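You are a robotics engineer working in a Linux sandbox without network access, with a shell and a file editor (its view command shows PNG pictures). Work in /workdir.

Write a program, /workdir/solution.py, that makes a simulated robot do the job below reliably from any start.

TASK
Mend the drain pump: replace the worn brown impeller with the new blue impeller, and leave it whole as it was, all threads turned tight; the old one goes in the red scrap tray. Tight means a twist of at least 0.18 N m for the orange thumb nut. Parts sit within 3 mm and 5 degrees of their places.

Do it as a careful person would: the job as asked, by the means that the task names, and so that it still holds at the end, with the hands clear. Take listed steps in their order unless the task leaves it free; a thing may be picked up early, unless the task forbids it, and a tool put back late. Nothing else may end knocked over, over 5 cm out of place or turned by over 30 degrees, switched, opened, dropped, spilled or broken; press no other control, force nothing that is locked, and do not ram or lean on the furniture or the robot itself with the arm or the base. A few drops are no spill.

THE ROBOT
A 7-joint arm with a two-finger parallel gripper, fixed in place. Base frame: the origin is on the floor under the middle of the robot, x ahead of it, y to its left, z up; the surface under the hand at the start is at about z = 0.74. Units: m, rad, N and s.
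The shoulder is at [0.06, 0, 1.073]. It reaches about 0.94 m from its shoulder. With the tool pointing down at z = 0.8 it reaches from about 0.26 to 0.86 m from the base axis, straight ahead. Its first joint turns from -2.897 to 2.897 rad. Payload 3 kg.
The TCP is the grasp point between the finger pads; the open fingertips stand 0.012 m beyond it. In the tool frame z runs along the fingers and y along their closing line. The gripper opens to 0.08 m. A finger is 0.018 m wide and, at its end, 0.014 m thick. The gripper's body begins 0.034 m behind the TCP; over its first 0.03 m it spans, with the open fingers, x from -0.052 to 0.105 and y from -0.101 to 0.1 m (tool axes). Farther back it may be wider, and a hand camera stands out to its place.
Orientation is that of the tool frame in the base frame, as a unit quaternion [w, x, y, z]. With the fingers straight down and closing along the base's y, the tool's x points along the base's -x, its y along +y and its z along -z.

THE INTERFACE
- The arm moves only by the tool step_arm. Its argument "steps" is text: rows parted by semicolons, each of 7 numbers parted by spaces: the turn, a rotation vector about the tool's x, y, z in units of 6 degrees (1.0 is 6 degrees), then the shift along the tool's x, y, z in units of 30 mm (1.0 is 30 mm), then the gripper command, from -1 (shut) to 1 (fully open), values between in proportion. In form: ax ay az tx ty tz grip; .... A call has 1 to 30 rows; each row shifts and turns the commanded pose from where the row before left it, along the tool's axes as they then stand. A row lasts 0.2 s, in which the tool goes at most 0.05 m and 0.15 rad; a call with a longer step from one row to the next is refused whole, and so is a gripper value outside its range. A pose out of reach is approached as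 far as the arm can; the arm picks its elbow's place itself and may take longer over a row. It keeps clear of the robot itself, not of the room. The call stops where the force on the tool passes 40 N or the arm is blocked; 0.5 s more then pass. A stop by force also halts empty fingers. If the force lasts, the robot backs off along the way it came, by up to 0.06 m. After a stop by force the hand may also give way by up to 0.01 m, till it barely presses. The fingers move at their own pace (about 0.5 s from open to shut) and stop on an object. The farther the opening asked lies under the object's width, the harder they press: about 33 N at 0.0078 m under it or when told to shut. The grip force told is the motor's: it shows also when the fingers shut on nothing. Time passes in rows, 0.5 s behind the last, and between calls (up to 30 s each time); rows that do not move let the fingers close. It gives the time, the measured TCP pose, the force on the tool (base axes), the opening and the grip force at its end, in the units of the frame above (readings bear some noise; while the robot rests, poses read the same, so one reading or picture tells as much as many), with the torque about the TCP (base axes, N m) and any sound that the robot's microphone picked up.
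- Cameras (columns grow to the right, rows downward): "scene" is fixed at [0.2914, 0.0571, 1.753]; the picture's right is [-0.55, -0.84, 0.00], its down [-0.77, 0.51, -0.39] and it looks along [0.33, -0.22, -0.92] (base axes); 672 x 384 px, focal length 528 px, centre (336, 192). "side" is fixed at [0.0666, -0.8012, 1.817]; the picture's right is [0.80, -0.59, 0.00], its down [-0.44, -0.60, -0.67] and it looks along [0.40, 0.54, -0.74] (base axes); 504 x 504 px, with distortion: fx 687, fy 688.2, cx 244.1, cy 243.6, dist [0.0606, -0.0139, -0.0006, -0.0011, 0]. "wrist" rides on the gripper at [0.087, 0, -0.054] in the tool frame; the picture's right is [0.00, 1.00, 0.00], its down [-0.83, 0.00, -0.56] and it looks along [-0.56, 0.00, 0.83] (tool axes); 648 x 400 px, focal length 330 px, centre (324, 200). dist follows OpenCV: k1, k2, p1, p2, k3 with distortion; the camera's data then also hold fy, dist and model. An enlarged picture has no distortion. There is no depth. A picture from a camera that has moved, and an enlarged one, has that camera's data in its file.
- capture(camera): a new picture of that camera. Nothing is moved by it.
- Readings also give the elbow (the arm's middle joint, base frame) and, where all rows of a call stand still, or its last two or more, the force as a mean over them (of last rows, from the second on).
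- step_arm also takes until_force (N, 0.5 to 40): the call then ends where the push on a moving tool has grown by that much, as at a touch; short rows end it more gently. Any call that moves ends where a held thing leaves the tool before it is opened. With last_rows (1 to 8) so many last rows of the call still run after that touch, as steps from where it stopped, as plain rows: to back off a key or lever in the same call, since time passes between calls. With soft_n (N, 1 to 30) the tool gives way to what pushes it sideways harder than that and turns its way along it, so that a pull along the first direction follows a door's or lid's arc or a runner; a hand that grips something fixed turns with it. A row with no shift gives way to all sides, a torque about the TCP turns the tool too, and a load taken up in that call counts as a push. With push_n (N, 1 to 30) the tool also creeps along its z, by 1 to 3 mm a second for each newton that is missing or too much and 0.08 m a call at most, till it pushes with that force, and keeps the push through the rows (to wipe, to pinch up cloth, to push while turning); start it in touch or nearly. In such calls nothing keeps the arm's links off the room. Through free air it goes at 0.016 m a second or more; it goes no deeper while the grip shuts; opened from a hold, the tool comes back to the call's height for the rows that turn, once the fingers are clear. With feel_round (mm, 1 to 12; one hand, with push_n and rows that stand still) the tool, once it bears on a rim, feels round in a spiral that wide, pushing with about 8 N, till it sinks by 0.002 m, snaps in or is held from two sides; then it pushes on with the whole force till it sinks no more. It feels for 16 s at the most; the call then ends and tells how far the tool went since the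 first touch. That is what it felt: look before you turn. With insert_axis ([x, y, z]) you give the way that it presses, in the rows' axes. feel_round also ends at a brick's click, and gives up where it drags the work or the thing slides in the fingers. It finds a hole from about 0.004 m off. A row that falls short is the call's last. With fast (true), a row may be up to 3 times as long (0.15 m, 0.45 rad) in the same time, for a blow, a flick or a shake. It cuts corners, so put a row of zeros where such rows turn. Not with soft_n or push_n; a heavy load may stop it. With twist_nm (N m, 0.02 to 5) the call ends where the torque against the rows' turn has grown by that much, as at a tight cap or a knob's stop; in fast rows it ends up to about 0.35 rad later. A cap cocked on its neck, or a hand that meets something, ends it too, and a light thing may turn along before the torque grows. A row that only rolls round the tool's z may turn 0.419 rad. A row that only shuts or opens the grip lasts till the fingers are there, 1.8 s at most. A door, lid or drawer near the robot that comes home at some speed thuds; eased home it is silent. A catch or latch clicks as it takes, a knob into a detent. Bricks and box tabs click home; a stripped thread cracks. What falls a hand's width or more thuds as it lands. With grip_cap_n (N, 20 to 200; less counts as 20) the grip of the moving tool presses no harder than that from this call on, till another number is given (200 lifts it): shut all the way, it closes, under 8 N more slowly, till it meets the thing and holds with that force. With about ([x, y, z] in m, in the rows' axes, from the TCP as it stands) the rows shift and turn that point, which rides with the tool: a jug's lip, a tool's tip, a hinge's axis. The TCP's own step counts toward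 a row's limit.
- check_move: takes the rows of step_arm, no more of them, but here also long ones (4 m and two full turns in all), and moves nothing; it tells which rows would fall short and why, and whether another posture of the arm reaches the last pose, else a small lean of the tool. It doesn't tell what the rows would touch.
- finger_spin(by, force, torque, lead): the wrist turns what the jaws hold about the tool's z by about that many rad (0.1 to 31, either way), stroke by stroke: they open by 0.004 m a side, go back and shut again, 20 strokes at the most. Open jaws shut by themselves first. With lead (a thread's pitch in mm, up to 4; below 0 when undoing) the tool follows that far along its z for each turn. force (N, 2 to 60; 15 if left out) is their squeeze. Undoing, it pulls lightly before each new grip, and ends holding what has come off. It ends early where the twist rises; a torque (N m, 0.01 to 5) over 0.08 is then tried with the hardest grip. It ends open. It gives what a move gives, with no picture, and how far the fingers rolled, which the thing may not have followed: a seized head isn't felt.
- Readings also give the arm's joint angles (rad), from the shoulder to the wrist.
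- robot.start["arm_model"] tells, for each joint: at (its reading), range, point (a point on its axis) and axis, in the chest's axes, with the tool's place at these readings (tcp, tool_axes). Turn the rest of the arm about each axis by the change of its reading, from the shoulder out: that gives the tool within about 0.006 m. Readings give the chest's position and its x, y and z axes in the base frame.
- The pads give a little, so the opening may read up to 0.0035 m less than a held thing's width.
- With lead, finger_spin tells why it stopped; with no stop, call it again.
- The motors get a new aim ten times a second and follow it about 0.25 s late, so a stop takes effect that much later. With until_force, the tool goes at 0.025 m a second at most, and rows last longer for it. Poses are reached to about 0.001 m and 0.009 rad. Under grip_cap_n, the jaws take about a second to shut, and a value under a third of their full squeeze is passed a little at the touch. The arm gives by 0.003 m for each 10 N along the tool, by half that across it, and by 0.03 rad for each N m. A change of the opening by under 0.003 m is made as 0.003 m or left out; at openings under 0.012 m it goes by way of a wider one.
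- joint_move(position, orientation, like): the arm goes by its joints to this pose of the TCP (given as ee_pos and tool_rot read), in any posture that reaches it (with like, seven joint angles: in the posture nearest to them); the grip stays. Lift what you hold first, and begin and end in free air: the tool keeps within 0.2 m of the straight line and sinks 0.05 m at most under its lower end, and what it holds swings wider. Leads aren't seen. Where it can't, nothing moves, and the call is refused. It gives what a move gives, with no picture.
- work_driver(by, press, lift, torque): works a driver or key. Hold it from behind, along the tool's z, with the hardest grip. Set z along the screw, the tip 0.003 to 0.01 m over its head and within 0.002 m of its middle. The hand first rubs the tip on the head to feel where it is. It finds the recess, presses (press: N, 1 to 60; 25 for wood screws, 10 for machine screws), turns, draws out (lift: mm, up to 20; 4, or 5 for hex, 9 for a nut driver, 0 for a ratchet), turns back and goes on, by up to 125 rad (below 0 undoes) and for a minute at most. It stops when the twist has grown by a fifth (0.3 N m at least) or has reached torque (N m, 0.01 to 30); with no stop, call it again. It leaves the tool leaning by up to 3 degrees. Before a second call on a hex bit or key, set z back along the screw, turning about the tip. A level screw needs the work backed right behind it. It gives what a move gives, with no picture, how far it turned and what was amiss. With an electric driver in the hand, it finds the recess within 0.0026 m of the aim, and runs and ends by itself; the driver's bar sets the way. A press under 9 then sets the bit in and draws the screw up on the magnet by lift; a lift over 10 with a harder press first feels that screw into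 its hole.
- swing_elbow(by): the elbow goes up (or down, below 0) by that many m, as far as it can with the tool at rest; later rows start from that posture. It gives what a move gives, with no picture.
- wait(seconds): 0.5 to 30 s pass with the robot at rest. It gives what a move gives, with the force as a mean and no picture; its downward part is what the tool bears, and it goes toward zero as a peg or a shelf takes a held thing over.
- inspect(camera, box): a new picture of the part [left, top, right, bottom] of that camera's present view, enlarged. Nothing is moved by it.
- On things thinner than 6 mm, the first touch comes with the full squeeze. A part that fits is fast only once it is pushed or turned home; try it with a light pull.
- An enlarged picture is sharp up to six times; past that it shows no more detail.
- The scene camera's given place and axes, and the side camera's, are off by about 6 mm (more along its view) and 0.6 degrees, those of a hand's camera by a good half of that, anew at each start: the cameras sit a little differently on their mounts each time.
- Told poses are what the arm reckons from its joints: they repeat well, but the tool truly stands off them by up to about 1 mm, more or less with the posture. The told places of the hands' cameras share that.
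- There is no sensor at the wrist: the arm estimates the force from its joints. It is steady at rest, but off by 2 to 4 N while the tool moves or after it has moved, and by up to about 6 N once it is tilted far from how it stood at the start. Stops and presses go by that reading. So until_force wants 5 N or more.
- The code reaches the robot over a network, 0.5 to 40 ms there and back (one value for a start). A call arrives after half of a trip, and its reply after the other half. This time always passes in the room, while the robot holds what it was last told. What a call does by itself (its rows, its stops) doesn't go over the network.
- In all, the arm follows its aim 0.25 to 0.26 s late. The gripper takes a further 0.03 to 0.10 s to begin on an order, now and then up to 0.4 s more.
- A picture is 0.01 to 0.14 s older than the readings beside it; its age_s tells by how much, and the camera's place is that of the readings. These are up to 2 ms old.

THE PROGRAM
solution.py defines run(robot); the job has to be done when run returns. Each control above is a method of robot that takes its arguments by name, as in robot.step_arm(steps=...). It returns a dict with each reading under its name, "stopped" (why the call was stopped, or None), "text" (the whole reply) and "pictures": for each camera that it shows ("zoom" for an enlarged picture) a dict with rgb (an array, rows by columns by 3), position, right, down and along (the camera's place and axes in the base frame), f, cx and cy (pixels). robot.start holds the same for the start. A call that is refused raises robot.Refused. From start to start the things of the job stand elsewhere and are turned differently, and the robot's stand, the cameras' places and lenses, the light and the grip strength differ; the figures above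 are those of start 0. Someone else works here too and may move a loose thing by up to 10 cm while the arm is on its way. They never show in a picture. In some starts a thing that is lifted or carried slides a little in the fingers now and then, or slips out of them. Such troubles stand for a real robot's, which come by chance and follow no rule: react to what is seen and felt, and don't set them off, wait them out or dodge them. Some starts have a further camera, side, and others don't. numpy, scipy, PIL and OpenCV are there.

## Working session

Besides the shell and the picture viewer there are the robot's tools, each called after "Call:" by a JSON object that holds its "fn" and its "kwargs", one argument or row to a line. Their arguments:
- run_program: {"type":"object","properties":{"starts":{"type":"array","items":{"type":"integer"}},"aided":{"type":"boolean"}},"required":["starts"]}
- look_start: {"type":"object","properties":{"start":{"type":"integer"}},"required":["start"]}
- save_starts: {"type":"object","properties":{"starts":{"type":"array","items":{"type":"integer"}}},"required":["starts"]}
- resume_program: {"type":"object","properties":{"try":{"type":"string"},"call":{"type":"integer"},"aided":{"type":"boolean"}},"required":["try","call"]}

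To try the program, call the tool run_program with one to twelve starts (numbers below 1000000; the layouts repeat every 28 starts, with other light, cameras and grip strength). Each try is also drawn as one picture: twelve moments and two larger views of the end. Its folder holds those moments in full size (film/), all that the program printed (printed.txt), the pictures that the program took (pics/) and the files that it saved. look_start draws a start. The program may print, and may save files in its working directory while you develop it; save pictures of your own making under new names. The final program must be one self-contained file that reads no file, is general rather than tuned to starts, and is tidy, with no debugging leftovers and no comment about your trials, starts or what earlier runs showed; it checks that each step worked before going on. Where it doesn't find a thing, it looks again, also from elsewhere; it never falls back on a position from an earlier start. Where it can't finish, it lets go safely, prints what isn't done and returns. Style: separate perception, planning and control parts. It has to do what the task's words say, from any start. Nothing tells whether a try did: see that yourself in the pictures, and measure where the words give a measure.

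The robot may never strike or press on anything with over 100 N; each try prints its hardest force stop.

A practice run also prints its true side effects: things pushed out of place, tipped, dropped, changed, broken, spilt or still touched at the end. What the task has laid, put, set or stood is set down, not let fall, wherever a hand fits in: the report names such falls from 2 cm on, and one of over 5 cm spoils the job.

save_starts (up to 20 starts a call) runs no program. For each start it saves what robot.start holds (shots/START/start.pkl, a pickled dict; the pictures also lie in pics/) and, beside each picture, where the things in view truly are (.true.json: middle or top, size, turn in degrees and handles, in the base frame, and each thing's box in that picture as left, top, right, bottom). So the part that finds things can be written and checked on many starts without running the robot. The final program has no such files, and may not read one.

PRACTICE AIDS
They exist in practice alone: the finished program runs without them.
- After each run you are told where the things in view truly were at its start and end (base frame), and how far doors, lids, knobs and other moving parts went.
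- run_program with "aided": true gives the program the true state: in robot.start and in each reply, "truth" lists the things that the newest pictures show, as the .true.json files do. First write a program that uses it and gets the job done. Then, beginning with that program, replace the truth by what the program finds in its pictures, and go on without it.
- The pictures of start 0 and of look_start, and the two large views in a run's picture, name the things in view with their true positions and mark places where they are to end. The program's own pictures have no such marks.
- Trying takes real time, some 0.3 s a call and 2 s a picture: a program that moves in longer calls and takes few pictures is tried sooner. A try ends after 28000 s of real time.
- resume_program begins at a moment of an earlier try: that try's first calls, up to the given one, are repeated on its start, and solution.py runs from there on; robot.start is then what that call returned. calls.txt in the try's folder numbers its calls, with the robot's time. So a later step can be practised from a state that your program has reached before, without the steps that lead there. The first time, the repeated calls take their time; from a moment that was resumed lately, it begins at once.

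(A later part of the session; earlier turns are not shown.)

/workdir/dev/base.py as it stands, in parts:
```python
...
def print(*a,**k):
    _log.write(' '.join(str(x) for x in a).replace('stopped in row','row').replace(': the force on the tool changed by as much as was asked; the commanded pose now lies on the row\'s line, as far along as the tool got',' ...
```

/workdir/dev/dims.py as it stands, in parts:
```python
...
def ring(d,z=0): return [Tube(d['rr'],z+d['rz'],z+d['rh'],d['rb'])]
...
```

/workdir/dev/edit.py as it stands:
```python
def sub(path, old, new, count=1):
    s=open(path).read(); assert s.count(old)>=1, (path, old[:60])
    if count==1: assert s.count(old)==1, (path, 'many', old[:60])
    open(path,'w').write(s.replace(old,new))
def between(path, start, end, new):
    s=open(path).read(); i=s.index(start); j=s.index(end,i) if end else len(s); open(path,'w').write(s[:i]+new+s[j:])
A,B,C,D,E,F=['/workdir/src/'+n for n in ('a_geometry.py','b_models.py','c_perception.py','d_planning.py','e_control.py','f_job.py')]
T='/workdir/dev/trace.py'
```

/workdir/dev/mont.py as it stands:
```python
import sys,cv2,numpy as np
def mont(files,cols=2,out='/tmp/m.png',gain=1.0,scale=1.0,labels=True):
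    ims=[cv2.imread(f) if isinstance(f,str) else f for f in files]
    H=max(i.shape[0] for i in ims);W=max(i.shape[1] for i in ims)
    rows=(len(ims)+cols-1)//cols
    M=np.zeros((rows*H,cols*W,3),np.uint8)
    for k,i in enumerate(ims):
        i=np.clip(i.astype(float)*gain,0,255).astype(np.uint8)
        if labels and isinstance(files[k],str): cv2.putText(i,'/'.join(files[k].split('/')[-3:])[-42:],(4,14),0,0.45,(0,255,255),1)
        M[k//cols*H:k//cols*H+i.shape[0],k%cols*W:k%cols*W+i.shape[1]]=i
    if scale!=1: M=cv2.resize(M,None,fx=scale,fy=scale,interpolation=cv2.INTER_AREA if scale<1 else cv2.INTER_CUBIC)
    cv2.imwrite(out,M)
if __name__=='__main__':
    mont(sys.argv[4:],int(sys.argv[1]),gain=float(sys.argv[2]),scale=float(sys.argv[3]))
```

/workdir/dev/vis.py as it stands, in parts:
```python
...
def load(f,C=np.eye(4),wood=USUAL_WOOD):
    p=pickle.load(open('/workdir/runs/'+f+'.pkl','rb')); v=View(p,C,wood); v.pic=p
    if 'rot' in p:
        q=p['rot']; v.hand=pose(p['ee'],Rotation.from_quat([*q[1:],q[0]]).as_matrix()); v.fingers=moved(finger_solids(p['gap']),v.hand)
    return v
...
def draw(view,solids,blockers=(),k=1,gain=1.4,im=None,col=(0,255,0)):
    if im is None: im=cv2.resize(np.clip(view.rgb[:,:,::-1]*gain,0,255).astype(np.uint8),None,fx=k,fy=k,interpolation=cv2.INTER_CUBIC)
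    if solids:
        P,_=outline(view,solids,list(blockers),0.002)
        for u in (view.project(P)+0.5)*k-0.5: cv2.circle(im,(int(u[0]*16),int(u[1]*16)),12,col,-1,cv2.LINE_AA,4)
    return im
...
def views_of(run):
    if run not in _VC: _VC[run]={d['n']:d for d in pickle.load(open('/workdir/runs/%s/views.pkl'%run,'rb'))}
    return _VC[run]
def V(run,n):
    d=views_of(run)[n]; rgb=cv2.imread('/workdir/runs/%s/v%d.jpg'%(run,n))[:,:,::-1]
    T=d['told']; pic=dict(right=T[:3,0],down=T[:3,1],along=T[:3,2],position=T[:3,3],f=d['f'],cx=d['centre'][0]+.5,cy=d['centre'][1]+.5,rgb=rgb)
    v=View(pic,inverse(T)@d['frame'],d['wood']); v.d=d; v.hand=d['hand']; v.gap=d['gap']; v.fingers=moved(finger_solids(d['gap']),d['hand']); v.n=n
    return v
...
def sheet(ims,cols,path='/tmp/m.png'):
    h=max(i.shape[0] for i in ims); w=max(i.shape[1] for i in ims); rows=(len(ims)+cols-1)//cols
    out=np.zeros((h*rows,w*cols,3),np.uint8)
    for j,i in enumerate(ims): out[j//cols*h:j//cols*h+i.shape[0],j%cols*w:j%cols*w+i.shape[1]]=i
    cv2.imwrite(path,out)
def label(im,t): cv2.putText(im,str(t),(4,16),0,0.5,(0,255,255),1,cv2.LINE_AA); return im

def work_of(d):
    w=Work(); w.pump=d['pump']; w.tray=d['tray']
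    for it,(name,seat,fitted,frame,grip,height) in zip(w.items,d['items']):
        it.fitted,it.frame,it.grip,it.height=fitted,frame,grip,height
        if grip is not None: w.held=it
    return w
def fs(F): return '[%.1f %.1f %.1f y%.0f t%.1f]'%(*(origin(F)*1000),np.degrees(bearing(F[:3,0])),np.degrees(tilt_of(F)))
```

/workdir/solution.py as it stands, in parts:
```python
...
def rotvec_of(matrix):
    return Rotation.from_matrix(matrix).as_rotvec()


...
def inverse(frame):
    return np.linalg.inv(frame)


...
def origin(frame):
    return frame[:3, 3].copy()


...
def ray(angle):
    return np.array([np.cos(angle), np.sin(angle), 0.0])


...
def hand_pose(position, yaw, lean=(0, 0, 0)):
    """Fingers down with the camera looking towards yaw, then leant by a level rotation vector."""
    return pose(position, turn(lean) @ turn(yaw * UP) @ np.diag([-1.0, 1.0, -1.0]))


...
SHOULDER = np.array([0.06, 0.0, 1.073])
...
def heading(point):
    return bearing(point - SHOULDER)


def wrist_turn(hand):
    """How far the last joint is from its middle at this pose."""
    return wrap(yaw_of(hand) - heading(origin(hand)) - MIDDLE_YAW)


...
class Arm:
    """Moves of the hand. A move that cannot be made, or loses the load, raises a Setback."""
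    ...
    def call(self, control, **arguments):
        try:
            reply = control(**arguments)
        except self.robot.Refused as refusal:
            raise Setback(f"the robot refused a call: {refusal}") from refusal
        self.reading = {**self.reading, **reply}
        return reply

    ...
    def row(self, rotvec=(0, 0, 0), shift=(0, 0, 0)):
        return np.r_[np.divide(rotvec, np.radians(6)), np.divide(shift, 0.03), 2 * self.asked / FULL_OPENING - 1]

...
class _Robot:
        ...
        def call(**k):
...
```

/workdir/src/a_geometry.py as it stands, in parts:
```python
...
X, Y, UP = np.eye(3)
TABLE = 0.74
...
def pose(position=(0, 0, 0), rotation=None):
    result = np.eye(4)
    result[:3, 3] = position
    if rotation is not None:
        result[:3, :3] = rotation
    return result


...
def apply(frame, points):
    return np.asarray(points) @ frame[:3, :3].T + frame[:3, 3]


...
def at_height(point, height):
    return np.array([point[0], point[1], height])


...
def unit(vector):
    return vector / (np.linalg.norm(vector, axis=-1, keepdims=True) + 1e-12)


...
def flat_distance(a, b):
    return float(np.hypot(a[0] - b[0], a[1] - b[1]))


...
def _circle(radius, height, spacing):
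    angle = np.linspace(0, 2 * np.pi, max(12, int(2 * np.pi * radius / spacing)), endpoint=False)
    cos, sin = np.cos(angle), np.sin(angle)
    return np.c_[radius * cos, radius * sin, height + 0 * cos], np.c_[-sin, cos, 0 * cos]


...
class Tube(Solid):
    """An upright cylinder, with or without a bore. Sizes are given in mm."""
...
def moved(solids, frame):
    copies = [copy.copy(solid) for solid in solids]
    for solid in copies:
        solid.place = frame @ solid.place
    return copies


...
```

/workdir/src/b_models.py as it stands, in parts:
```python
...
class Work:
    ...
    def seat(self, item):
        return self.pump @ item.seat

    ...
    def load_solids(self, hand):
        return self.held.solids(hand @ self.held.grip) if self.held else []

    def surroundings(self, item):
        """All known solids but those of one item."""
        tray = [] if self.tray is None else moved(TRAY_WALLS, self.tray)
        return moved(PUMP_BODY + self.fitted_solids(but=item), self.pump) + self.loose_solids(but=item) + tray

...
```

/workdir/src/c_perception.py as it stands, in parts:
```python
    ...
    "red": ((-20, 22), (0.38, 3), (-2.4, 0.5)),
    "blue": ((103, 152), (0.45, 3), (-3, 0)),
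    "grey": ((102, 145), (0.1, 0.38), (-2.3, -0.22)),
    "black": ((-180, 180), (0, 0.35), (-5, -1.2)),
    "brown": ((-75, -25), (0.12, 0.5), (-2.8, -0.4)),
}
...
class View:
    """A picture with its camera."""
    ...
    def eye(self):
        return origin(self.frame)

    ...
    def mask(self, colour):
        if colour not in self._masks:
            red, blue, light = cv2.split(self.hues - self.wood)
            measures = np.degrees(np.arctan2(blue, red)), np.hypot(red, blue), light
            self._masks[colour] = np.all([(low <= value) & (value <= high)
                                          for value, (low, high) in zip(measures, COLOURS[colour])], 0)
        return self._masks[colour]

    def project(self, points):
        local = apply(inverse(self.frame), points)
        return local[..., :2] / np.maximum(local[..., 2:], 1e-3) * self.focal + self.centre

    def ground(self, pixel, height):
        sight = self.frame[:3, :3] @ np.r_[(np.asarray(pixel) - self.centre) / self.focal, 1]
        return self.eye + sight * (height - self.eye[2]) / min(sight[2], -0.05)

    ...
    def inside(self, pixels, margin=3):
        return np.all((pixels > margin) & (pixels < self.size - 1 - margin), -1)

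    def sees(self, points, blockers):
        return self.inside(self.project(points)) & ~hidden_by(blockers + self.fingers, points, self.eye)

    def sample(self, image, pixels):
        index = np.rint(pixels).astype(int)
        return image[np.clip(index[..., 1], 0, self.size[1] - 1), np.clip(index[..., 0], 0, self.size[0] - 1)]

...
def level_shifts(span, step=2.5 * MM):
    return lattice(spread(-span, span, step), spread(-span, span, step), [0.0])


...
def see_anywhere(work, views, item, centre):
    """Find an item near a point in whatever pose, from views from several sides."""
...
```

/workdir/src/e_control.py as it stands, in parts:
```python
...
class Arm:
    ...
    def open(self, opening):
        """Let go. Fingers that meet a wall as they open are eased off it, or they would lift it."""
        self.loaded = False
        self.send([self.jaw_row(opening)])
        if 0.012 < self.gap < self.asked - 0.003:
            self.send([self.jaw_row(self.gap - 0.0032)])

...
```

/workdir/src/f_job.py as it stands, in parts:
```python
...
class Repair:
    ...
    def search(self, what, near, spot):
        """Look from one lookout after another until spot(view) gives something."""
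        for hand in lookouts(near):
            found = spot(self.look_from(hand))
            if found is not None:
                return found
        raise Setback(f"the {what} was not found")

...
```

```bash
cd /workdir && cat > /tmp/t.py <<'EOF'
exec(open('/workdir/dev/vis.py').read())
ims=[]
for n,pl in ((786,None),(791,(.4485,-.2826)),(796,(.4635,.0776)),(801,(.551,-.2832))):
    v=V('020_start20',n); w=work_of(v.d); im=draw(v,w.load_solids(v.hand),gain=1.3)
    if pl: draw(v,moved([Tube(19,0,.1)],pose((*pl,TABLE))),im=im,col=(0,0,255))
    ims.append(label(im,n))
sheet(ims,2)
EOF
python3 /tmp/t.py
```

```text
(no output)
```

View /tmp/m.png

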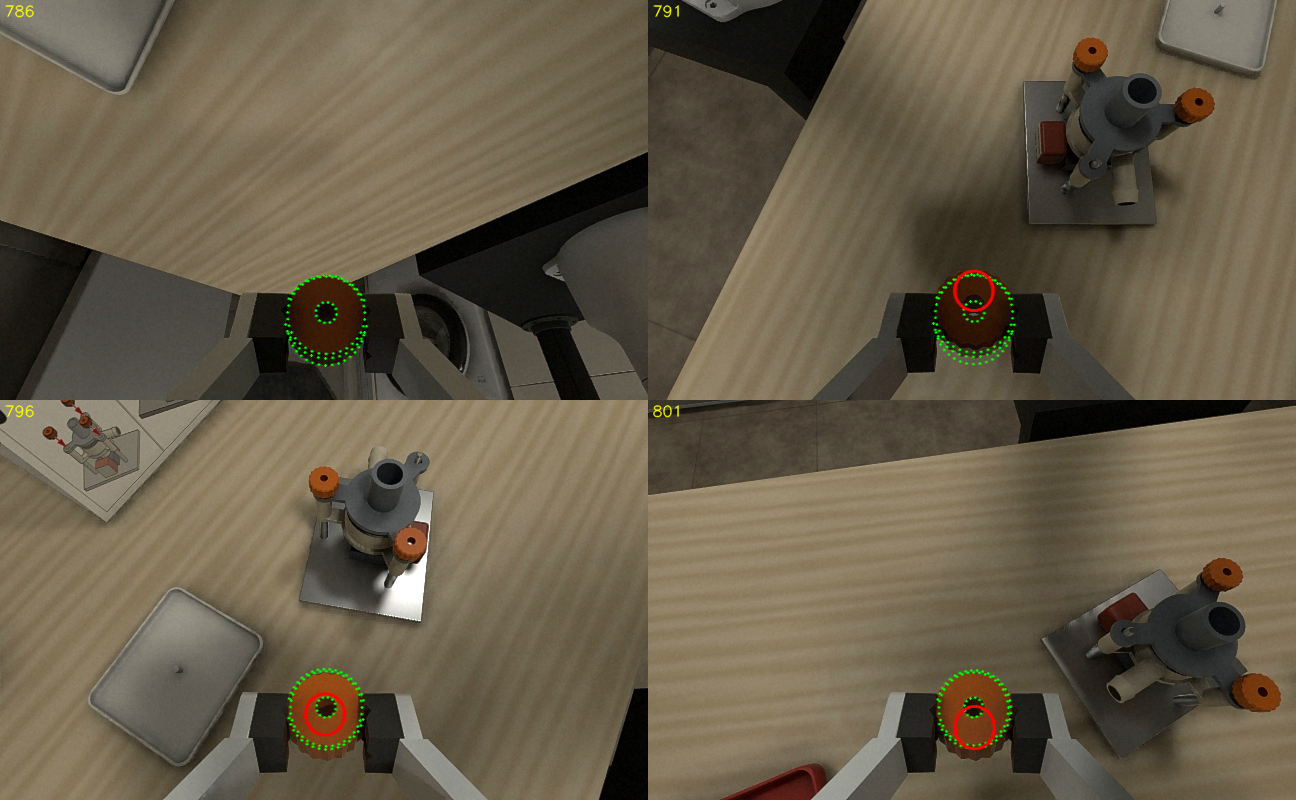

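```bash
cd /workdir && grep -B22 "c513 EXAMINE" runs/020_start8/log.txt | grep -v " arm " | cut -c1-150; grep -B24 "c327 EXAMINE" runs/020_start12/log.txt | grep -v " arm " | cut -c1-150; grep -B8 "c870 !!" runs/020_start12/log.txt | cut -c1-260; cat > /tmp/t.py <<'EOF'
exec(open('/workdir/dev/vis.py').read())
import re
def exviews(run,c):
    L=open(f'runs/{run}/log.txt').read().split('\n'); i=next(k for k,l in enumerate(L) if f'c{c} EXAMINE' in l); j=i
    while '> examine' not in L[j]: j-=1
    return [V(run,int(re.search(r'look (\d+)',x).group(1))) for x in L[j:i] if ' look ' in x]
ims=[]
for run,c in (('020_start8',513),('020_start12',327)):
    for v in exviews(run,c):
        im=draw(v,None,gain=1.4); m=v.mask('grey'); im2=im.copy(); im2[m]=(0,255,0); im=cv2.addWeighted(im,.8,im2,.2,0)
        ims.append(label(cv2.resize(im,(400,int(400*im.shape[0]/im.shape[1]))),v.n))
sheet(ims,4)
EOF
python3 /tmp/t.py; sed -n '2,6p' /tmp/t.py >> dev/vis.py
```

```text
 785.3 c499 !! SETBACK in insert the load slipped out of the fingers [([0.249, 0.618, 0.766], 80.0, 6)]
 785.3 c499 > back_off cover
 786.0 c500 > fit cover
 786.0 c500 > locate cover
 786.0 c500 > examine cover
 792.4 c504    look 504 f543
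 796.0 c507    look 507 f543
 799.5 c510    look 510 f543
 803.1 c513    look 513 f574
 803.1 c513     in_any_pose cover none 23.7s
 803.1 c513 EXAMINE cover False  [([0.249, 0.618, 0.766], 80.0, 6)]
 546.3 c310 !! INJECT drop cover away 0.054
 550.4 c312 !! SETBACK in set_down the load slipped out of the fingers [([0.095, 0.399, 0.759], -23.0, 180)]
 550.4 c312 > back_off cover
 551.3 c313 > park cover
 551.3 c313 > locate cover
 551.3 c313 > examine cover
 556.9 c317    look 317 f550
 561.7 c321    look 321 f548
 565.3 c324    look 324 f550
 568.8 c327    look 327 f550
 568.8 c327     in_any_pose cover none 18.9s
 568.8 c327 EXAMINE cover False  [([0.095, 0.399, 0.759], -23.0, 180)]
1231.8 c865     in_any_pose cover none 10.3s
1231.8 c865 EXAMINE cover False  [([0.095, 0.399, 0.759], -23.0, 180)]
1231.8 c865 > examine cover
1243.8 c866     arm 1  [0.1844, -0.086, 1.0799] F [-1.0, -0.2, 0.1] Mz -0.19 gap 0.015 0.0 q7 -0.96 el -0.12 
1244.7 c867     arm swing_elbow {'by': 0.3} [0.1844, -0.086, 1.0799] F [-0.9, -0.1, 0.1] Mz -0.2 gap 0.015 0.1 q7 -0.96 el -0.12 
1246.2 c868     arm 19  [0.1837, -0.0861, 1.0804] F [-0.3, -0.6, -0.6] Mz -0.17 gap 0.015 0.1 q7 -0.962 el -0.12  out of reach, approached as far as the arm can: row 1 (row 1: joint 1, 3, 4 at its end (1 is at the shoulder); short by 0.006 m and 0.14 rad)
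1246.9 c869     arm 19  [0.1828, -0.0845, 1.0789] F [-0.5, -0.5, -0.1] Mz -0.06 gap 0.015 0.0 q7 -0.88 el -0.12  out of reach, approached as far as the arm can: row 1 (row 1: joint 1, 3, 4 at its end (1 is at the shoulder); short by 0.003 m and 0.052 rad)
1247.5 c870     arm 18  [0.1826, -0.0846, 1.0792] F [-0.7, -0.6, 0.0] Mz -0.03 gap 0.015 0.0 q7 -0.881 el -0.12 STOP stopped in row 1: the arm was blocked (arm near the robot's body); the out of reach, approached as far as the arm can: row 1 (row 1: joint 1, 3
1247.5 c870 !! SETBACK in examine the hand was blocked [([0.095, 0.399, 0.759], -23.0, 180)]
```

View /tmp/m.png

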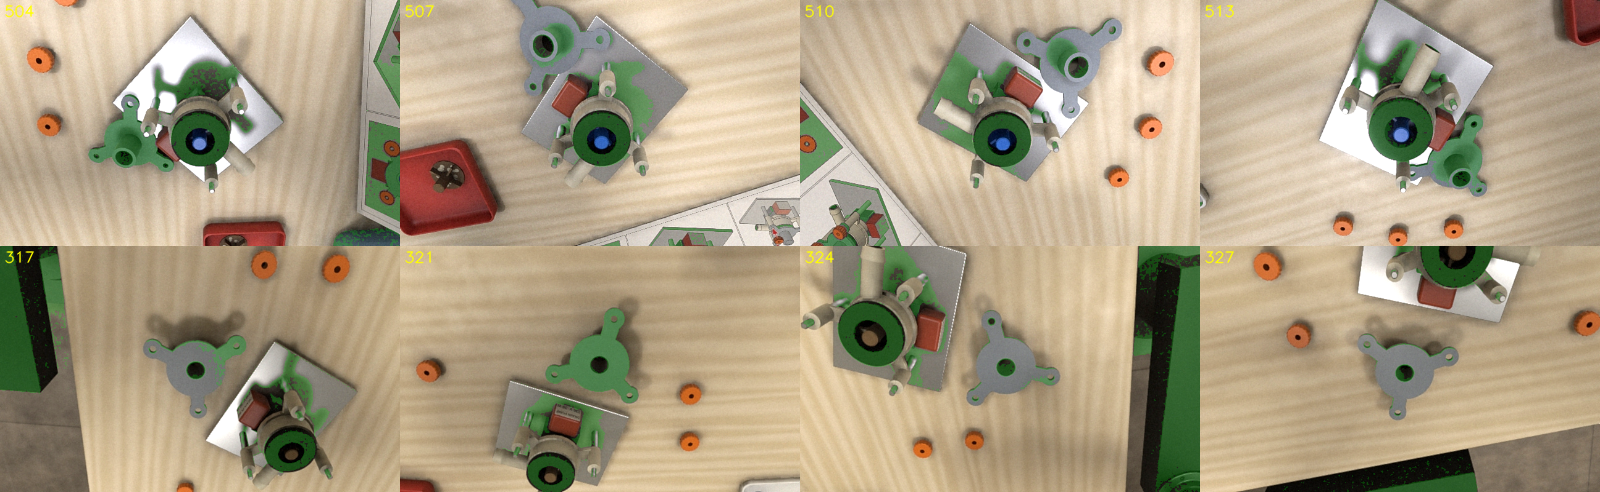

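```bash
cd /workdir && cat > /tmp/t.py <<'EOF'
exec(open('/workdir/dev/vis.py').read())
import os
def stats(v,P,bl):
    P=P[v.sees(P,bl)]
    if len(P)<15: return None
    r,b,l=(v.sample(v.hues,v.project(P))-v.wood).T
    return np.c_[np.degrees(np.arctan2(b,r)),np.hypot(r,b),l]
R={k:[] for k in ('cover','coverpipe','plate','ring','nut','worn','spare')}
for run in sorted(os.path.basename(r) for r in glob.glob('runs/017_start*')+glob.glob('runs/020_start*')):
    if run=='020_start16': continue
    D=views_of(run); ns=sorted(D)[14:]
    for n in ns[::4]:
        w=work_of(D[n])
        if w.pump is None or D[n]['hand'][2,3]<.9: continue
        v=V(run,n); allb=w.surroundings(None)+w.load_solids(v.hand)
        def add(k,P):
            s=stats(v,P,allb)
            if s is not None: R[k].append(np.median(s,0))
        L=level_shifts(.08,.003); r=np.hypot(*L[:,:2].T)
        add('plate',apply(w.pump,L[(abs(L[:,0])<.075)&(abs(L[:,1])<.06)]+.0085*UP))
        def fr(i): return w.seat(i) if i.fitted else i.frame
        if fr(w.cover) is not None and w.held is not w.cover:
            add('cover',apply(fr(w.cover),L[(r>.017)&(r<.03)]+.0055*UP)); add('coverpipe',apply(fr(w.cover),np.concatenate([_circle(.0143,h,.002)[0] for h in (.012,.02,.03)])))
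        if not w.ring.fitted and w.ring.frame is not None and w.held is not w.ring: add('ring',apply(w.ring.frame,L[(r>.018)&(r<.026)]+.0155*UP))
        L2=level_shifts(.022,.001); r2=np.hypot(*L2[:,:2].T)
        for i in w.nuts:
            if fr(i) is not None and i is not w.held: add('nut',apply(fr(i),L2[(r2>.005)&(r2<.01)]+.0165*UP))
        for k,i in (('worn',w.worn),('spare',w.spare)):
            if fr(i) is not None and i is not w.held: add(k,apply(fr(i),L2[(r2<.005)]+.0342*UP))
for k,a in R.items():
    a=np.array(a); print(k,len(a))
    for j,nm in enumerate(('hue','sat','light')): print('   ',nm,np.percentile(a[:,j],[1,5,25,50,75,95,99]))
EOF
python3 /tmp/t.py
```

```text
cover 164
    hue [119.29 120.22 121.84 122.69 124.15 127.51 129.69]
    sat [0.16 0.18 0.24 0.25 0.27 0.27 0.28]
    light [-1.25 -1.15 -0.8  -0.53 -0.32 -0.14 -0.1 ]
coverpipe 177
    hue [119.78 120.7  121.99 123.31 125.32 129.78 132.48]
    sat [0.12 0.14 0.17 0.21 0.23 0.26 0.27]
    light [-1.28 -1.16 -0.96 -0.78 -0.61 -0.47 -0.36]
plate 343
    hue [ 42.34 114.16 118.08 119.71 121.93 125.08 126.46]
    sat [0.06 0.11 0.13 0.14 0.17 0.2  0.22]
    light [-0.77 -0.59 -0.4  -0.28 -0.16  0.26  0.55]
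ring 49
    hue [111.54 112.61 117.55 119.62 122.55 129.13 131.99]
    sat [0.1  0.13 0.15 0.17 0.19 0.2  0.2 ]
    light [-1.66 -1.62 -1.47 -1.27 -1.21 -1.04 -0.22]
nut 504
    hue [-63.26 -60.06 -55.83 -50.5  -44.14 -31.48 -23.68]
    sat [0.39 0.49 0.69 0.83 0.97 1.15 1.29]
    light [-1.09 -0.9  -0.66 -0.45 -0.29 -0.12  0.02]
worn 93
    hue [-71.95 -62.02 -54.53 -51.24 -31.84  90.78  93.98]
    sat [0.1  0.11 0.18 0.2  0.24 0.39 0.42]
    light [-1.85 -1.53 -0.91 -0.7  -0.41 -0.01  0.03]
spare 93
    hue [ 92.68 108.78 118.96 131.46 134.21 136.34 138.67]
    sat [0.05 0.51 0.61 0.95 1.07 1.11 1.13]
    light [-2.54 -2.51 -2.18 -0.61 -0.34 -0.13  0.03]
```

```bash
cd /workdir && cat > /tmp/e.py <<'EOF'
exec(open('/workdir/dev/edit.py').read())
sub(C,'"blue": ((103, 152), (0.45, 3), (-3, 0))','"blue": ((103, 152), (0.45, 3), (-3, 0.3))')
sub(C,'"grey": ((102, 145), (0.1, 0.38), (-2.3, -0.22))','"grey": ((102, 145), (0.1, 0.38), (-2.3, 0.15))')
sub(C,'"black": ((-180, 180), (0, 0.35), (-5, -1.2))','"black": ((-180, 180), (0, 0.35), (-5, -0.95))')
sub(C,'"brown": ((-75, -25), (0.12, 0.5), (-2.8, -0.4))','"brown": ((-75, -25), (0.12, 0.5), (-2.8, -0.15))')
EOF
python3 /tmp/e.py; cat > dev/exam.py <<'EOF'
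exec(open('/workdir/dev/vis.py').read())
import re,os
from multiprocessing import Pool
cases=[]
for f in sorted(sum((glob.glob('runs/%s*/log.txt'%p) for p in sys.argv[2:]),[])):
    run=f.split('/')[1]; last=None
    for l in open(f):
        if 'EXAMINE' in l:
            name=re.search(r'EXAMINE (.*?) (True|False)',l).group(1); tr=l[l.index('[(['):].strip()
            if tr!=last and re.search(sys.argv[1],name): cases.append((run,int(l.split()[1][1:]),name,eval(tr)))
            last=tr
def one(a):
    run,c,name,tr=a; views=exviews(run,c); w=work_of(views[-1].d)
    item=next(i for i in w.items if i.name==name and i.frame is None and not i.fitted)
    A_=np.zeros((3,3)); b=np.zeros(3)
    for v in views:
        d=unit(v.ground(v.size/2,TABLE)-v.eye); M=np.eye(3)-np.outer(d,d); A_+=M; b+=M@v.eye
    cen=at_height(np.linalg.solve(A_,b),TABLE+.04); t=time.process_time()
    ok=see_anywhere(w,views,item,cen); t=time.process_time()-t
    T=min(tr,key=lambda x:np.linalg.norm(np.array(x[0])-(item.middle if ok else cen)))
    return '%s %d %s %s | truth %s off %.0f | %.0fs'%(run,c,name,fs(item.frame) if ok else None,T,flat_distance(T[0],cen)*1000,t)
with Pool(2) as p:
    for r in p.imap(one,cases): print(r,flush=True)
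EOF
OMP_NUM_THREADS=1 python3 dev/exam.py . 016 017 020
```

```text
016_start19 430 seal ring [504.0 3.9 740.0 y-0 t0.0] | truth ([0.504, 0.003, 0.747], 32.0, 0) off 64 | 7s
016_start3 472 seal ring [-8.6 540.2 740.0 y-0 t0.0] | truth ([-0.009, 0.541, 0.747], 39.0, 0) off 3 | 6s
017_start1 430 new impeller [241.1 697.0 740.0 y-42 t0.0] | truth ([0.24, 0.697, 0.757], 49.0, 0) off 80 | 11s
017_start13 341 seal ring [281.4 586.9 811.9 y-0 t0.4] | truth ([0.281, 0.587, 0.819], -13.0, 0) off 1 | 7s
017_start13 464 new impeller [185.6 434.5 740.0 y19 t0.0] | truth ([0.185, 0.434, 0.757], -161.0, 0) off 50 | 11s
017_start14 491 thumb nut [92.3 568.3 740.0 y-0 t0.0] | truth ([0.093, 0.568, 0.748], 54.0, 0) off 3 | 5s
017_start2 339 seal ring [616.2 17.3 811.5 y-0 t0.7] | truth ([0.616, 0.017, 0.819], -108.0, 0) off 1 | 7s
017_start6 345 seal ring [509.7 -223.1 810.3 y-0 t0.7] | truth ([0.509, -0.223, 0.819], -87.0, 0) off 2 | 7s
017_start8 342 seal ring [228.2 704.5 811.5 y0 t0.5] | truth ([0.229, 0.705, 0.819], 41.0, 0) off 3 | 7s
017_start8 503 new impeller None | truth ([0.057, 0.76, 1.062], -174.0, 15) off 60 | 0s
017_start8 525 new impeller None | truth ([-0.047, 0.777, 0.821], 116.0, 5) off 108 | 0s
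020_start10 210 thumb nut [144.0 493.7 749.7 y0 t4.7] | truth ([0.145, 0.494, 0.757], 55.0, 0) off 85 | 5s
020_start11 209 thumb nut [467.5 -151.6 867.9 y154 t177.9] | truth ([0.466, -0.151, 0.856], -155.0, 0) off 66 | 5s
020_start11 277 thumb nut [390.9 -366.0 754.4 y154 t179.2] | truth ([0.39, -0.364, 0.748], -75.0, 180) off 16 | 5s
020_start11 391 cover [473.7 -34.6 743.6 y20 t8.1] | truth ([0.482, -0.035, 0.766], -100.0, 8) off 59 | 21s
020_start11 455 seal ring [438.3 -202.6 740.1 y-0 t3.7] | truth ([0.437, -0.202, 0.749], -122.0, 4) off 72 | 6s
020_start11 733 thumb nut [439.9 -307.9 750.9 y-44 t89.9] | truth ([0.444, -0.301, 0.752], 136.0, 90) off 6 | 5s
020_start11 777 thumb nut [448.3 -300.1 743.4 y-8 t47.7] | truth ([0.452, -0.296, 0.75], 103.0, 47) off 5 | 5s
020_start12 327 cover [100.7 410.9 778.3 y97 t179.7] | truth ([0.095, 0.399, 0.759], -23.0, 180) off 18 | 22s
020_start15 130 thumb nut [460.7 -322.1 865.6 y0 t2.3] | truth ([0.461, -0.321, 0.873], -82.0, 0) off 32 | 5s
020_start15 442 cover [395.6 -132.1 773.1 y-139 t123.8] | truth ([0.419, -0.134, 0.773], 85.0, 124) off 46 | 20s
020_start17 402 worn impeller [530.2 -226.7 760.5 y-37 t115.7] | truth ([0.533, -0.211, 0.753], -38.0, 116) off 13 | 11s
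020_start20 299 thumb nut None | truth ([0.448, -0.28, 0.748], -78.0, 0) off 229 | 0s
020_start20 357 thumb nut [459.9 78.0 752.6 y41 t89.4] | truth ([0.465, 0.073, 0.752], 42.0, 90) off 4 | 5s
020_start20 500 seal ring [622.5 -76.4 740.0 y-0 t0.0] | truth ([0.623, -0.076, 0.747], -101.0, 0) off 62 | 6s
020_start22 283 thumb nut [585.2 -151.6 740.0 y-0 t0.0] | truth ([0.585, -0.153, 0.748], -122.0, 0) off 68 | 5s
020_start22 393 worn impeller [547.6 -345.2 761.7 y-78 t115.3] | truth ([0.534, -0.354, 0.753], -31.0, 116) off 119 | 10s
020_start4 226 thumb nut None | truth ([0.331, 0.057, 0.75], 83.0, 47) off 175 | 0s
020_start5 356 seal ring [652.5 -341.6 812.0 y0 t1.9] | truth ([0.652, -0.341, 0.819], -60.0, 0) off 111 | 7s
020_start5 449 new impeller [654.7 -286.3 748.0 y-17 t0.0] | truth ([0.654, -0.286, 0.766], -107.0, 0) off 21 | 10s
020_start7 212 thumb nut [194.6 518.1 740.0 y-0 t0.0] | truth ([0.194, 0.518, 0.748], -64.0, 0) off 32 | 5s
020_start7 387 seal ring [12.8 518.6 740.0 y-0 t0.0] | truth ([0.012, 0.518, 0.747], 141.0, 0) off 40 | 6s
020_start7 478 new impeller [54.3 606.6 740.0 y-41 t0.0] | truth ([0.054, 0.606, 0.757], 139.0, 0) off 100 | 10s
020_start7 566 cover [288.2 379.1 740.0 y-20 t0.0] | truth ([0.293, 0.391, 0.759], -20.0, 0) off 73 | 19s
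020_start8 408 new impeller [127.8 733.0 743.7 y-18 t11.9] | truth ([0.126, 0.736, 0.761], 71.0, 12) off 106 | 10s
020_start8 513 cover [260.6 617.4 745.6 y-40 t6.4] | truth ([0.249, 0.618, 0.766], 80.0, 6) off 89 | 22s
```

```bash
cd /workdir
cat src/[a-e]_*.py > solution.py && cat >> solution.py <<'EOF'

import re
def run(robot):
    arm=Arm(robot)
    def st(tag):
        r=arm.reading; h=heading(origin(arm.pose)); a=np.cross(ray(h),np.subtract(r['elbow'],SHOULDER))[2]
        print(tag,'t',r['t'],r['ee_pos'],r['joint angles'],'aside %.2f'%a,r['stopped'])
    def jm(T):
        h=heading(origin(T)); x,y,z,w=Rotation.from_matrix(T[:3,:3]).as_quat()
        like=[h,-0.3,0,2.3,0,1.05,arm.middle_roll-wrist_turn(T)]
        try:
            r=arm.call(robot.joint_move,position=list(map(float,origin(T))),orientation=[w,x,y,z],like=list(map(float,like))); return r
        except Setback as e: print('refused',e)
    st('start'); h0=1.6
    r=jm(hand_pose(at_height(SHOULDER+.42*ray(h0),1.08),h0)); st('jm'); print(r['text'][:300] if r else '')
    first=True
    for dy in (0,-1.4,1.5,3.0):
        jm(hand_pose(at_height(SHOULDER+.42*ray(h0),1.08),h0+dy)); st('dy %.1f'%dy); out=[]
        for lean in (0,.6,-.6):
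          for z in (.77,.85,.915,.975,1.08):
            P=[arm.pose]+[hand_pose(at_height(SHOULDER+rr*ray(h0),z),h0+dy,lean*ray(h0+np.pi/2)) for rr in np.arange(.42,.135,-.01)]
            rows=[arm.row(rotvec_of((inverse(a)@b)[:3,:3]),origin(inverse(a)@b)) for a,b in zip(P,P[1:])]
            r=robot.check_move(steps="; ".join(" ".join(f"{v:.4f}" for v in row) for row in rows))
            if first: print(list(r),r['text'][:600]); first=False
            m=re.search(r'row (\d+)[^:]*: ([a-z0-9\', ]*)',r['text'])
            out.append('l%.1f z%.2f: %s'%(lean,z,'ok' if not m else '%.2f %s'%(.43-.01*int(m.group(1)),m.group(2)[:9])))
        print(' | '.join(out))
    # drive the elbow aside with rows, then recover in place
    jm(hand_pose(at_height(SHOULDER+.42*ray(h0),1.08),h0))
    arm.call(robot.swing_elbow,by=-0.3); st('swung')
    jm(arm.pose); st('reset')
    jm(hand_pose(at_height(SHOULDER+.6*ray(.5),1.08),2.5)); st('far')
    jm(hand_pose(at_height(SHOULDER+.2*ray(.5),1.08),.5)); st('near')
EOF
```

```text
(no output)
```

Call:
{"fn": "run_program", "kwargs": {
  "starts": [16],
  "aided": true
}}

```text
start 16: the program ran to its end; ended at 2 s after 70 calls; force stops 0; side effects: none; picture: runs/021_start16/film.png
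truly, at the start (base frame, m): pump body middle [0.026, 0.511, 0.79], turned -12.0 degrees; blue impeller middle [-0.157, 0.717, 0.761], turned 80.0 degrees; seal ring middle [0.026, 0.511, 0.819], turned -12.0 degrees; pump cover middle [0.029, 0.524, 0.846], turned -12.0 degrees; orange thumb nut middle [0.036, 0.562, 0.84], turned -12.0 degrees; orange thumb nut middle [-0.023, 0.495, 0.84], turned -12.0 degrees; orange thumb nut middle [0.065, 0.477, 0.84], turned -12.0 degrees; worn brown impeller middle [0.026, 0.511, 0.815], turned -12.0 degrees; scrap top [0.392, 0.683, 0.744], turned -10.0 degrees
truly, at the end (base frame, m): pump body middle [0.026, 0.511, 0.79], turned -12.0 degrees; blue impeller middle [-0.157, 0.717, 0.761], turned 80.0 degrees; seal ring middle [0.026, 0.511, 0.819], turned -12.0 degrees; pump cover middle [0.029, 0.524, 0.846], turned -12.0 degrees; orange thumb nut middle [0.036, 0.562, 0.84], turned -12.0 degrees; orange thumb nut middle [-0.023, 0.495, 0.84], turned -12.0 degrees; orange thumb nut middle [0.065, 0.477, 0.84], turned -12.0 degrees; worn brown impeller middle [0.026, 0.511, 0.815], turned -12.0 degrees; scrap top [0.392, 0.683, 0.744], turned -10.0 degrees
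ay there; nothing moved
dy -1.4 t 0.0 [-0.1834, 0.3675, 1.0798] [0.925, -0.745, 1.056, 2.354, 0.663, 1.285, 1.621] aside 0.20 None
l0.0 z0.77: 0.42 the arm w | l0.0 z0.85: 0.42 the arm w | l0.0 z0.92: 0.42 the arm w | l0.0 z0.97: 0.42 the arm w | l0.0 z1.08: 0.42 the arm w | l0.6 z0.77: 0.42 the arm w | l0.6 z0.85: 0.42 the arm w | l0.6 z0.92: 0.42 the arm w | l0.6 z0.97: 0.42 the arm w | l0.6 z1.08: 0.42 the arm w | l-0.6 z0.77: 0.42 the arm w | l-0.6 z0.85: 0.42 the arm w | l-0.6 z0.92: 0.42 the arm w | l-0.6 z0.97: 0.42 the arm w | l-0.6 z1.08: 0.42 the arm w
refused the robot refused a call: it found no way there; nothing moved
dy 1.5 t 0.0 [-0.1834, 0.3675, 1.0798] [0.925, -0.745, 1.056, 2.354, 0.663, 1.285, 1.621] aside 0.20 None
l0.0 z0.77: 0.42 the arm w | l0.0 z0.85: 0.42 the arm w | l0.0 z0.92: 0.42 the arm w | l0.0 z0.97: 0.42 the arm w | l0.0 z1.08: 0.42 the arm w | l0.6 z0.77: 0.42 the arm w | l0.6 z0.85: 0.42 the arm w | l0.6 z0.92: 0.42 the arm w | l0.6 z0.97: 0.42 the arm w | l0.6 z1.08: 0.42 the arm w | l-0.6 z0.77: 0.42 the arm w | l-0.6 z0.85: 0.42 the arm w | l-0.6 z0.92: 0.42 the arm w | l-0.6 z0.97: 0.42 the arm w | l-0.6 z1.08: 0.42 the arm w
refused the robot refused a call: it found no way there; nothing moved
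dy 3.0 t 0.0 [-0.1834, 0.3675, 1.0798] [0.925, -0.745, 1.056, 2.354, 0.663, 1.285, 1.621] aside 0.20 None
l0.0 z0.77: 0.42 the arm w | l0.0 z0.85: 0.42 the arm w | l0.0 z0.92: 0.42 the arm w | l0.0 z0.97: 0.42 the arm w | l0.0 z1.08: 0.42 the arm w | l0.6 z0.77: 0.42 joint 2,  | l0.6 z0.85: 0.42 joint 2,  | l0.6 z0.92: 0.42 joint 2,  | l0.6 z0.97: 0.42 the arm w | l0.6 z1.08: 0.42 the arm w | l-0.6 z0.77: 0.42 the arm w | l-0.6 z0.85: 0.42 the arm w | l-0.6 z0.92: 0.42 the arm w | l-0.6 z0.97: 0.42 the arm w | l-0.6 z1.08: 0.42 the arm w
refused the robot refused a call: it found no way there; nothing moved
swung t 2.4 [-0.1831, 0.3677, 1.0798] [0.339, -1.709, 0.995, 2.262, 1.292, 2.096, 1.182] aside 0.29 None
refused the robot refused a call: it found no way there; nothing moved
reset t 2.4 [-0.1831, 0.3677, 1.0798] [0.339, -1.709, 0.995, 2.262, 1.292, 2.096, 1.182] aside 0.29 None
refused the robot refused a call: it found no way there; nothing moved
far t 2.4 [-0.1831, 0.3677, 1.0798] [0.339, -1.709, 0.995, 2.262, 1.292, 2.096, 1.182] aside 0.29 None
refused the robot refused a call: it found no way there; nothing moved
near t 2.4 [-0.1831, 0.3677, 1.0798] [0.339, -1.709, 0.995, 2.262, 1.292, 2.096, 1.182] aside 0.29 None
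```

```bash
cd /workdir && head -c 2500 runs/021_start16/printed.txt; ls runs/021_start16 runs/021_start16/film; python3 - <<'EOF'
import pickle
for s in (0,16,7,4):
    d=pickle.load(open(f'/workdir/shots/{s}/start.pkl','rb'))
    print(s,{k:v['position'] for k,v in d['pictures'].items()})
print(d['text'])
EOF
```

```text
start t 0.0 [-0.1834, 0.3675, 1.0798] [0.925, -0.745, 1.056, 2.354, 0.663, 1.285, 1.621] aside 0.20 None
refused the robot refused a call: it found no way there; nothing moved
jm t 0.0 [-0.1834, 0.3675, 1.0798] [0.925, -0.745, 1.056, 2.354, 0.663, 1.285, 1.621] aside 0.20 None

refused the robot refused a call: it found no way there; nothing moved
dy 0.0 t 0.0 [-0.1834, 0.3675, 1.0798] [0.925, -0.745, 1.056, 2.354, 0.663, 1.285, 1.621] aside 0.20 None
['stopped', 'text', 'would fall short', 'truth', 'pictures'] would fall short: row 1, 2, 3, 4, 5, 6, 7, 8, 9, 10, 11, 12, 13, 14, 15, 16, 17, 18, 19, 20, 21, 22, 23, 24, 25, 26, 27, 28, 29 (row 1: the arm would meet the robot's body; short by 0.177 m and 0.716 rad; no clear posture reaches the last pose from here)
l0.0 z0.77: 0.42 the arm w | l0.0 z0.85: 0.42 the arm w | l0.0 z0.92: 0.42 the arm w | l0.0 z0.97: 0.42 the arm w | l0.0 z1.08: 0.42 the arm w | l0.6 z0.77: 0.42 the arm w | l0.6 z0.85: 0.42 the arm w | l0.6 z0.92: 0.42 the arm w | l0.6 z0.97: 0.42 the arm w | l0.6 z1.08: 0.42 the arm w | l-0.6 z0.77: 0.42 the arm w | l-0.6 z0.85: 0.42 the arm w | l-0.6 z0.92: 0.42 the arm w | l-0.6 z0.97: 0.42 the arm w | l-0.6 z1.08: 0.42 the arm w
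refused the robot refused a call: it found no way there; nothing moved
dy -1.4 t 0.0 [-0.1834, 0.3675, 1.0798] [0.925, -0.745, 1.056, 2.354, 0.663, 1.285, 1.621] aside 0.20 None
l0.0 z0.77: 0.42 the arm w | l0.0 z0.85: 0.42 the arm w | l0.0 z0.92: 0.42 the arm w | l0.0 z0.97: 0.42 the arm w | l0.0 z1.08: 0.42 the arm w | l0.6 z0.77: 0.42 the arm w | l0.6 z0.85: 0.42 the arm w | l0.6 z0.92: 0.42 the arm w | l0.6 z0.97: 0.42 the arm w | l0.6 z1.08: 0.42 the arm w | l-0.6 z0.77: 0.42 the arm w | l-0.6 z0.85: 0.42 the arm w | l-0.6 z0.92: 0.42 the arm w | l-0.6 z0.97: 0.42 the arm w | l-0.6 z1.08: 0.42 the arm w
refused the robot refused a call: it found no way there; nothing moved
dy 1.5 t 0.0 [-0.1834, 0.3675, 1.0798] [0.925, -0.745, 1.056, 2.354, 0.663, 1.285, 1.621] aside 0.20 None
l0.0 z0.77: 0.42 the arm w | l0.0 z0.85: 0.42 the arm w | l0.0 z0.92: 0.42 the arm w | l0.0 z0.97: 0.42 the arm w | l0.0 z1.08: 0.42 the arm w | l0.6 z0.77: 0.42 the arm w | l0.6 z0.85: 0.42 the arm w | l0.6 z0.92: 0.42 the arm w | l0.6 z0.97: 0.42 the arm w | l0.6 z1.08: 0.42 the arm w | l-0.6 z0.77: 0.42 the arm w | l-0.6 z0.85: 0.42 the arm w | l-0.6 z0.92: 0.42 the arm w | l-0.6 z0.97: 0.42 the arm w | l-0.6 z1.08: 0.42 the arm w
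refused the robot refused a call: it found no way there; noruns/021_start16:
calls.txt
film
film.png
pics
printed.txt
solution.py

runs/021_start16/film:
00_0s.png
01_0s.png
02_0s.png
03_0s.png
04_0s.png
05_0s.png
06_2s.png
07_2s.png
08_2s.png
09_2s.png
10_2s.png
11_2s.png
0 {'scene': array([0.2914, 0.0571, 1.753 ]), 'wrist': array([ 0.2908, -0.1097,  1.1425]), 'side': array([ 0.0666, -0.8012,  1.817 ])}
16 {'scene': array([-0.1441,  0.3333,  1.736 ]), 'wrist': array([-0.2711,  0.3668,  1.1341]), 'side': array([0.8345, 0.1657, 1.8746])}
7 {'scene': array([0.0688, 0.5711, 1.7858]), 'wrist': array([-0.0899,  0.3851,  1.109 ]), 'side': array([0.6054, 0.2424, 1.5604])}
4 {'scene': array([ 0.304 , -0.1762,  1.8009]), 'wrist': array([0.3314, 0.0565, 1.0804]), 'side': array([-0.101 , -0.7814,  1.8402])}
t: 0.0
ee_pos: [0.419, 0.0559, 1.0264]
tool_rot: [0.0, 0.0, 1.0, 0.0]
ft_force: [0.0, 0.0, 0.0]
moment: [0.0, 0.0, 0.0]
finger_gap: 0.08
grip_force: 0.0
joint angles: [0.129, -0.522, 0.026, 2.709, 0.016, 0.955, 0.141]
elbow: [-0.025, -0.0089, 1.3881]
chest position: [0.0, -0.0, 1.0729]
chest axes: [[1.0, 0.0, 0.0], [0.0, 1.0, 0.0], [0.0, 0.0, 1.0]]
```

```bash
cd /workdir && ls shots/*/pics/*side*.png | head -30; python3 - <<'EOF'
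import cv2,glob,numpy as np
fs=[f for s in (16,7,10,27,4,20) for f in glob.glob(f'/workdir/shots/{s}/pics/*side.png')][:6]
ims=[cv2.putText(cv2.resize(np.clip(cv2.imread(f)*1.4,0,255).astype(np.uint8),(480,480)),f.split('/')[3],(5,20),0,.7,(0,255,255),2) for f in fs]
while len(ims)%3: ims.append(ims[0]*0)
cv2.imwrite('/tmp/m.png',np.vstack([np.hstack(ims[i:i+3]) for i in range(0,len(ims),3)]))
EOF
```

```text
shots/0/pics/000_side.png
shots/1/pics/000_side.png
shots/10/pics/000_side.png
shots/11/pics/000_side.png
shots/12/pics/000_side.png
shots/13/pics/000_side.png
shots/14/pics/000_side.png
shots/15/pics/000_side.png
shots/16/pics/000_side.png
shots/17/pics/000_side.png
shots/18/pics/000_side.png
shots/19/pics/000_side.png
shots/2/pics/000_side.png
shots/20/pics/000_side.png
shots/21/pics/000_side.png
shots/22/pics/000_side.png
shots/23/pics/000_side.png
shots/24/pics/000_side.png
shots/25/pics/000_side.png
shots/26/pics/000_side.png
shots/27/pics/000_side.png
shots/3/pics/000_side.png
shots/4/pics/000_side.png
shots/5/pics/000_side.png
shots/6/pics/000_side.png
shots/7/pics/000_side.png
shots/8/pics/000_side.png
shots/9/pics/000_side.png
```

View /tmp/m.png

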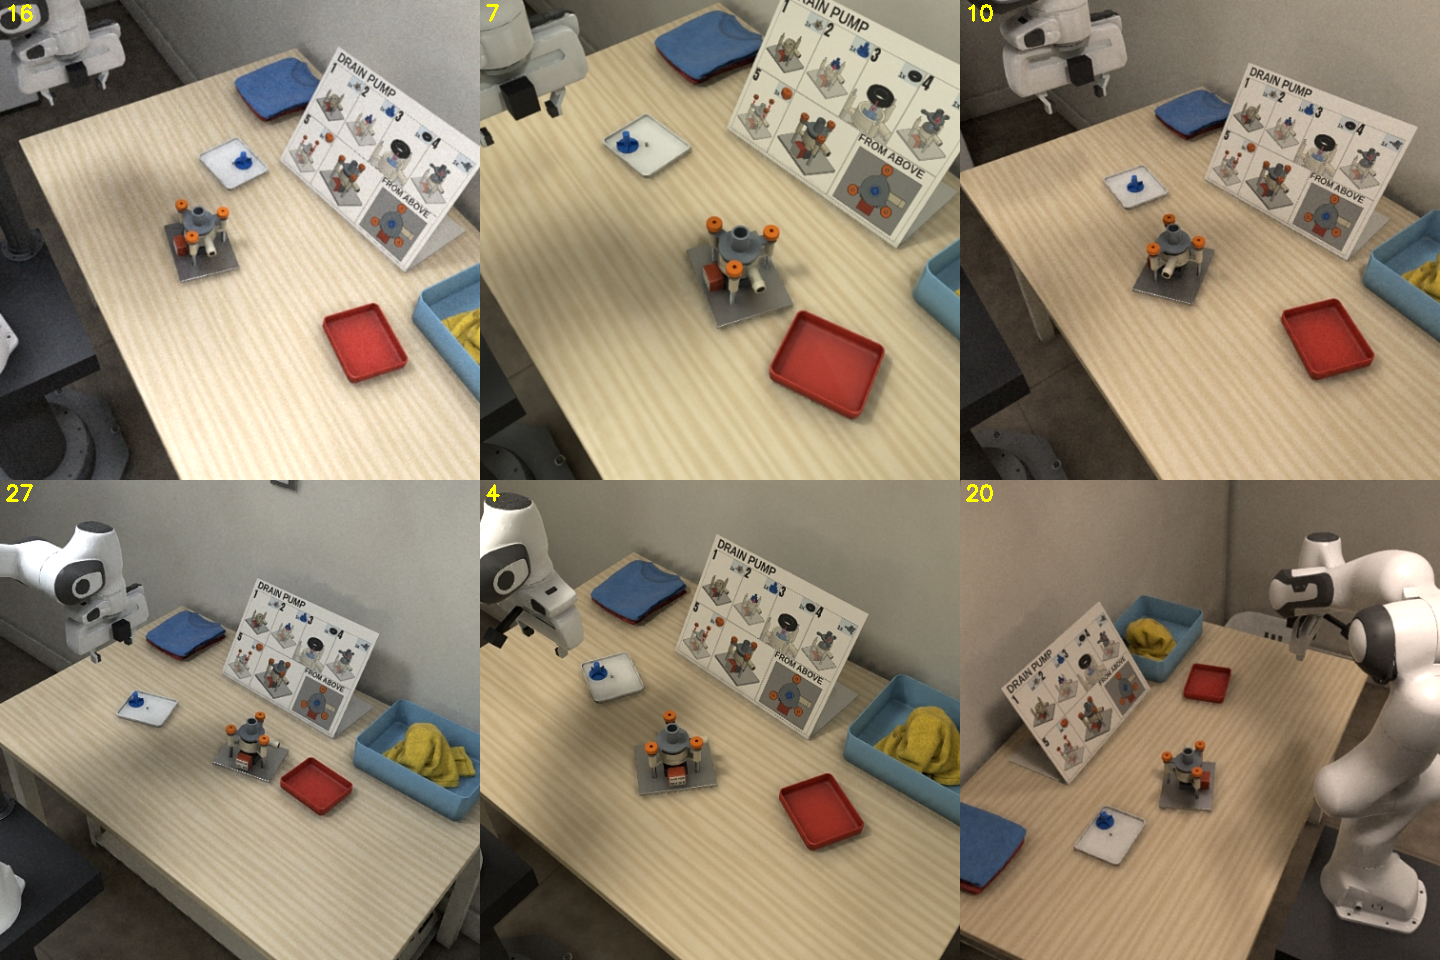

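```bash
cd /workdir && cat > /tmp/t.py <<'EOF'
exec(open('/workdir/dev/vis.py').read())
d=pickle.load(open('shots/16/start.pkl','rb')); p=d['pictures']['side']; v=View(p)
print('pole foot',v.ground(np.array([15,245])*v.size/480,.74))
# views that show the stand
ims=[]
for run in ('020_start8','020_start12','020_start20'):
    D=views_of(run); best=[]
    for n,x in D.items():
        if x['f']>340: continue
        F=x['frame']; loc=apply(inverse(F),np.array([-.1,.05,.78]))
        if loc[2]>0 and abs(loc[0]/loc[2])<.6 and abs(loc[1]/loc[2])<.4: best.append((np.hypot(*loc[:2])/loc[2],n))
    print(run,sorted(best)[:5])
    for _,n in sorted(best)[:2]:
        v=V(run,n); im=draw(v,None,gain=2.2)
        for x in np.arange(-.4,.21,.1):
            for y in np.arange(-.3,.31,.1):
                u=v.project(np.array([x,y,.74]))
                if v.inside(u): cv2.circle(im,(int(u[0]),int(u[1])),2,(0,255,0),-1); cv2.putText(im,'%.0f,%.0f'%(x*10,y*10),(int(u[0])+2,int(u[1])),0,.35,(0,255,255),1)
        ims.append(label(im,run+' %d'%n))
sheet(ims[:4],2)
EOF
python3 /tmp/t.py
```

```text
pole foot [-0.18  0.16  0.74]
020_start8 [(np.float64(0.2548426607789078), 726), (np.float64(0.2548426607789078), 733), (np.float64(0.2556387208286553), 747), (np.float64(0.2556631205823615), 740)]
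020_start12 [(np.float64(0.2045666554753857), 395), (np.float64(0.20511259852431757), 402), (np.float64(0.20511259852431757), 408), (np.float64(0.205115240226421), 414), (np.float64(0.20626102272940838), 388)]
020_start20 []
```

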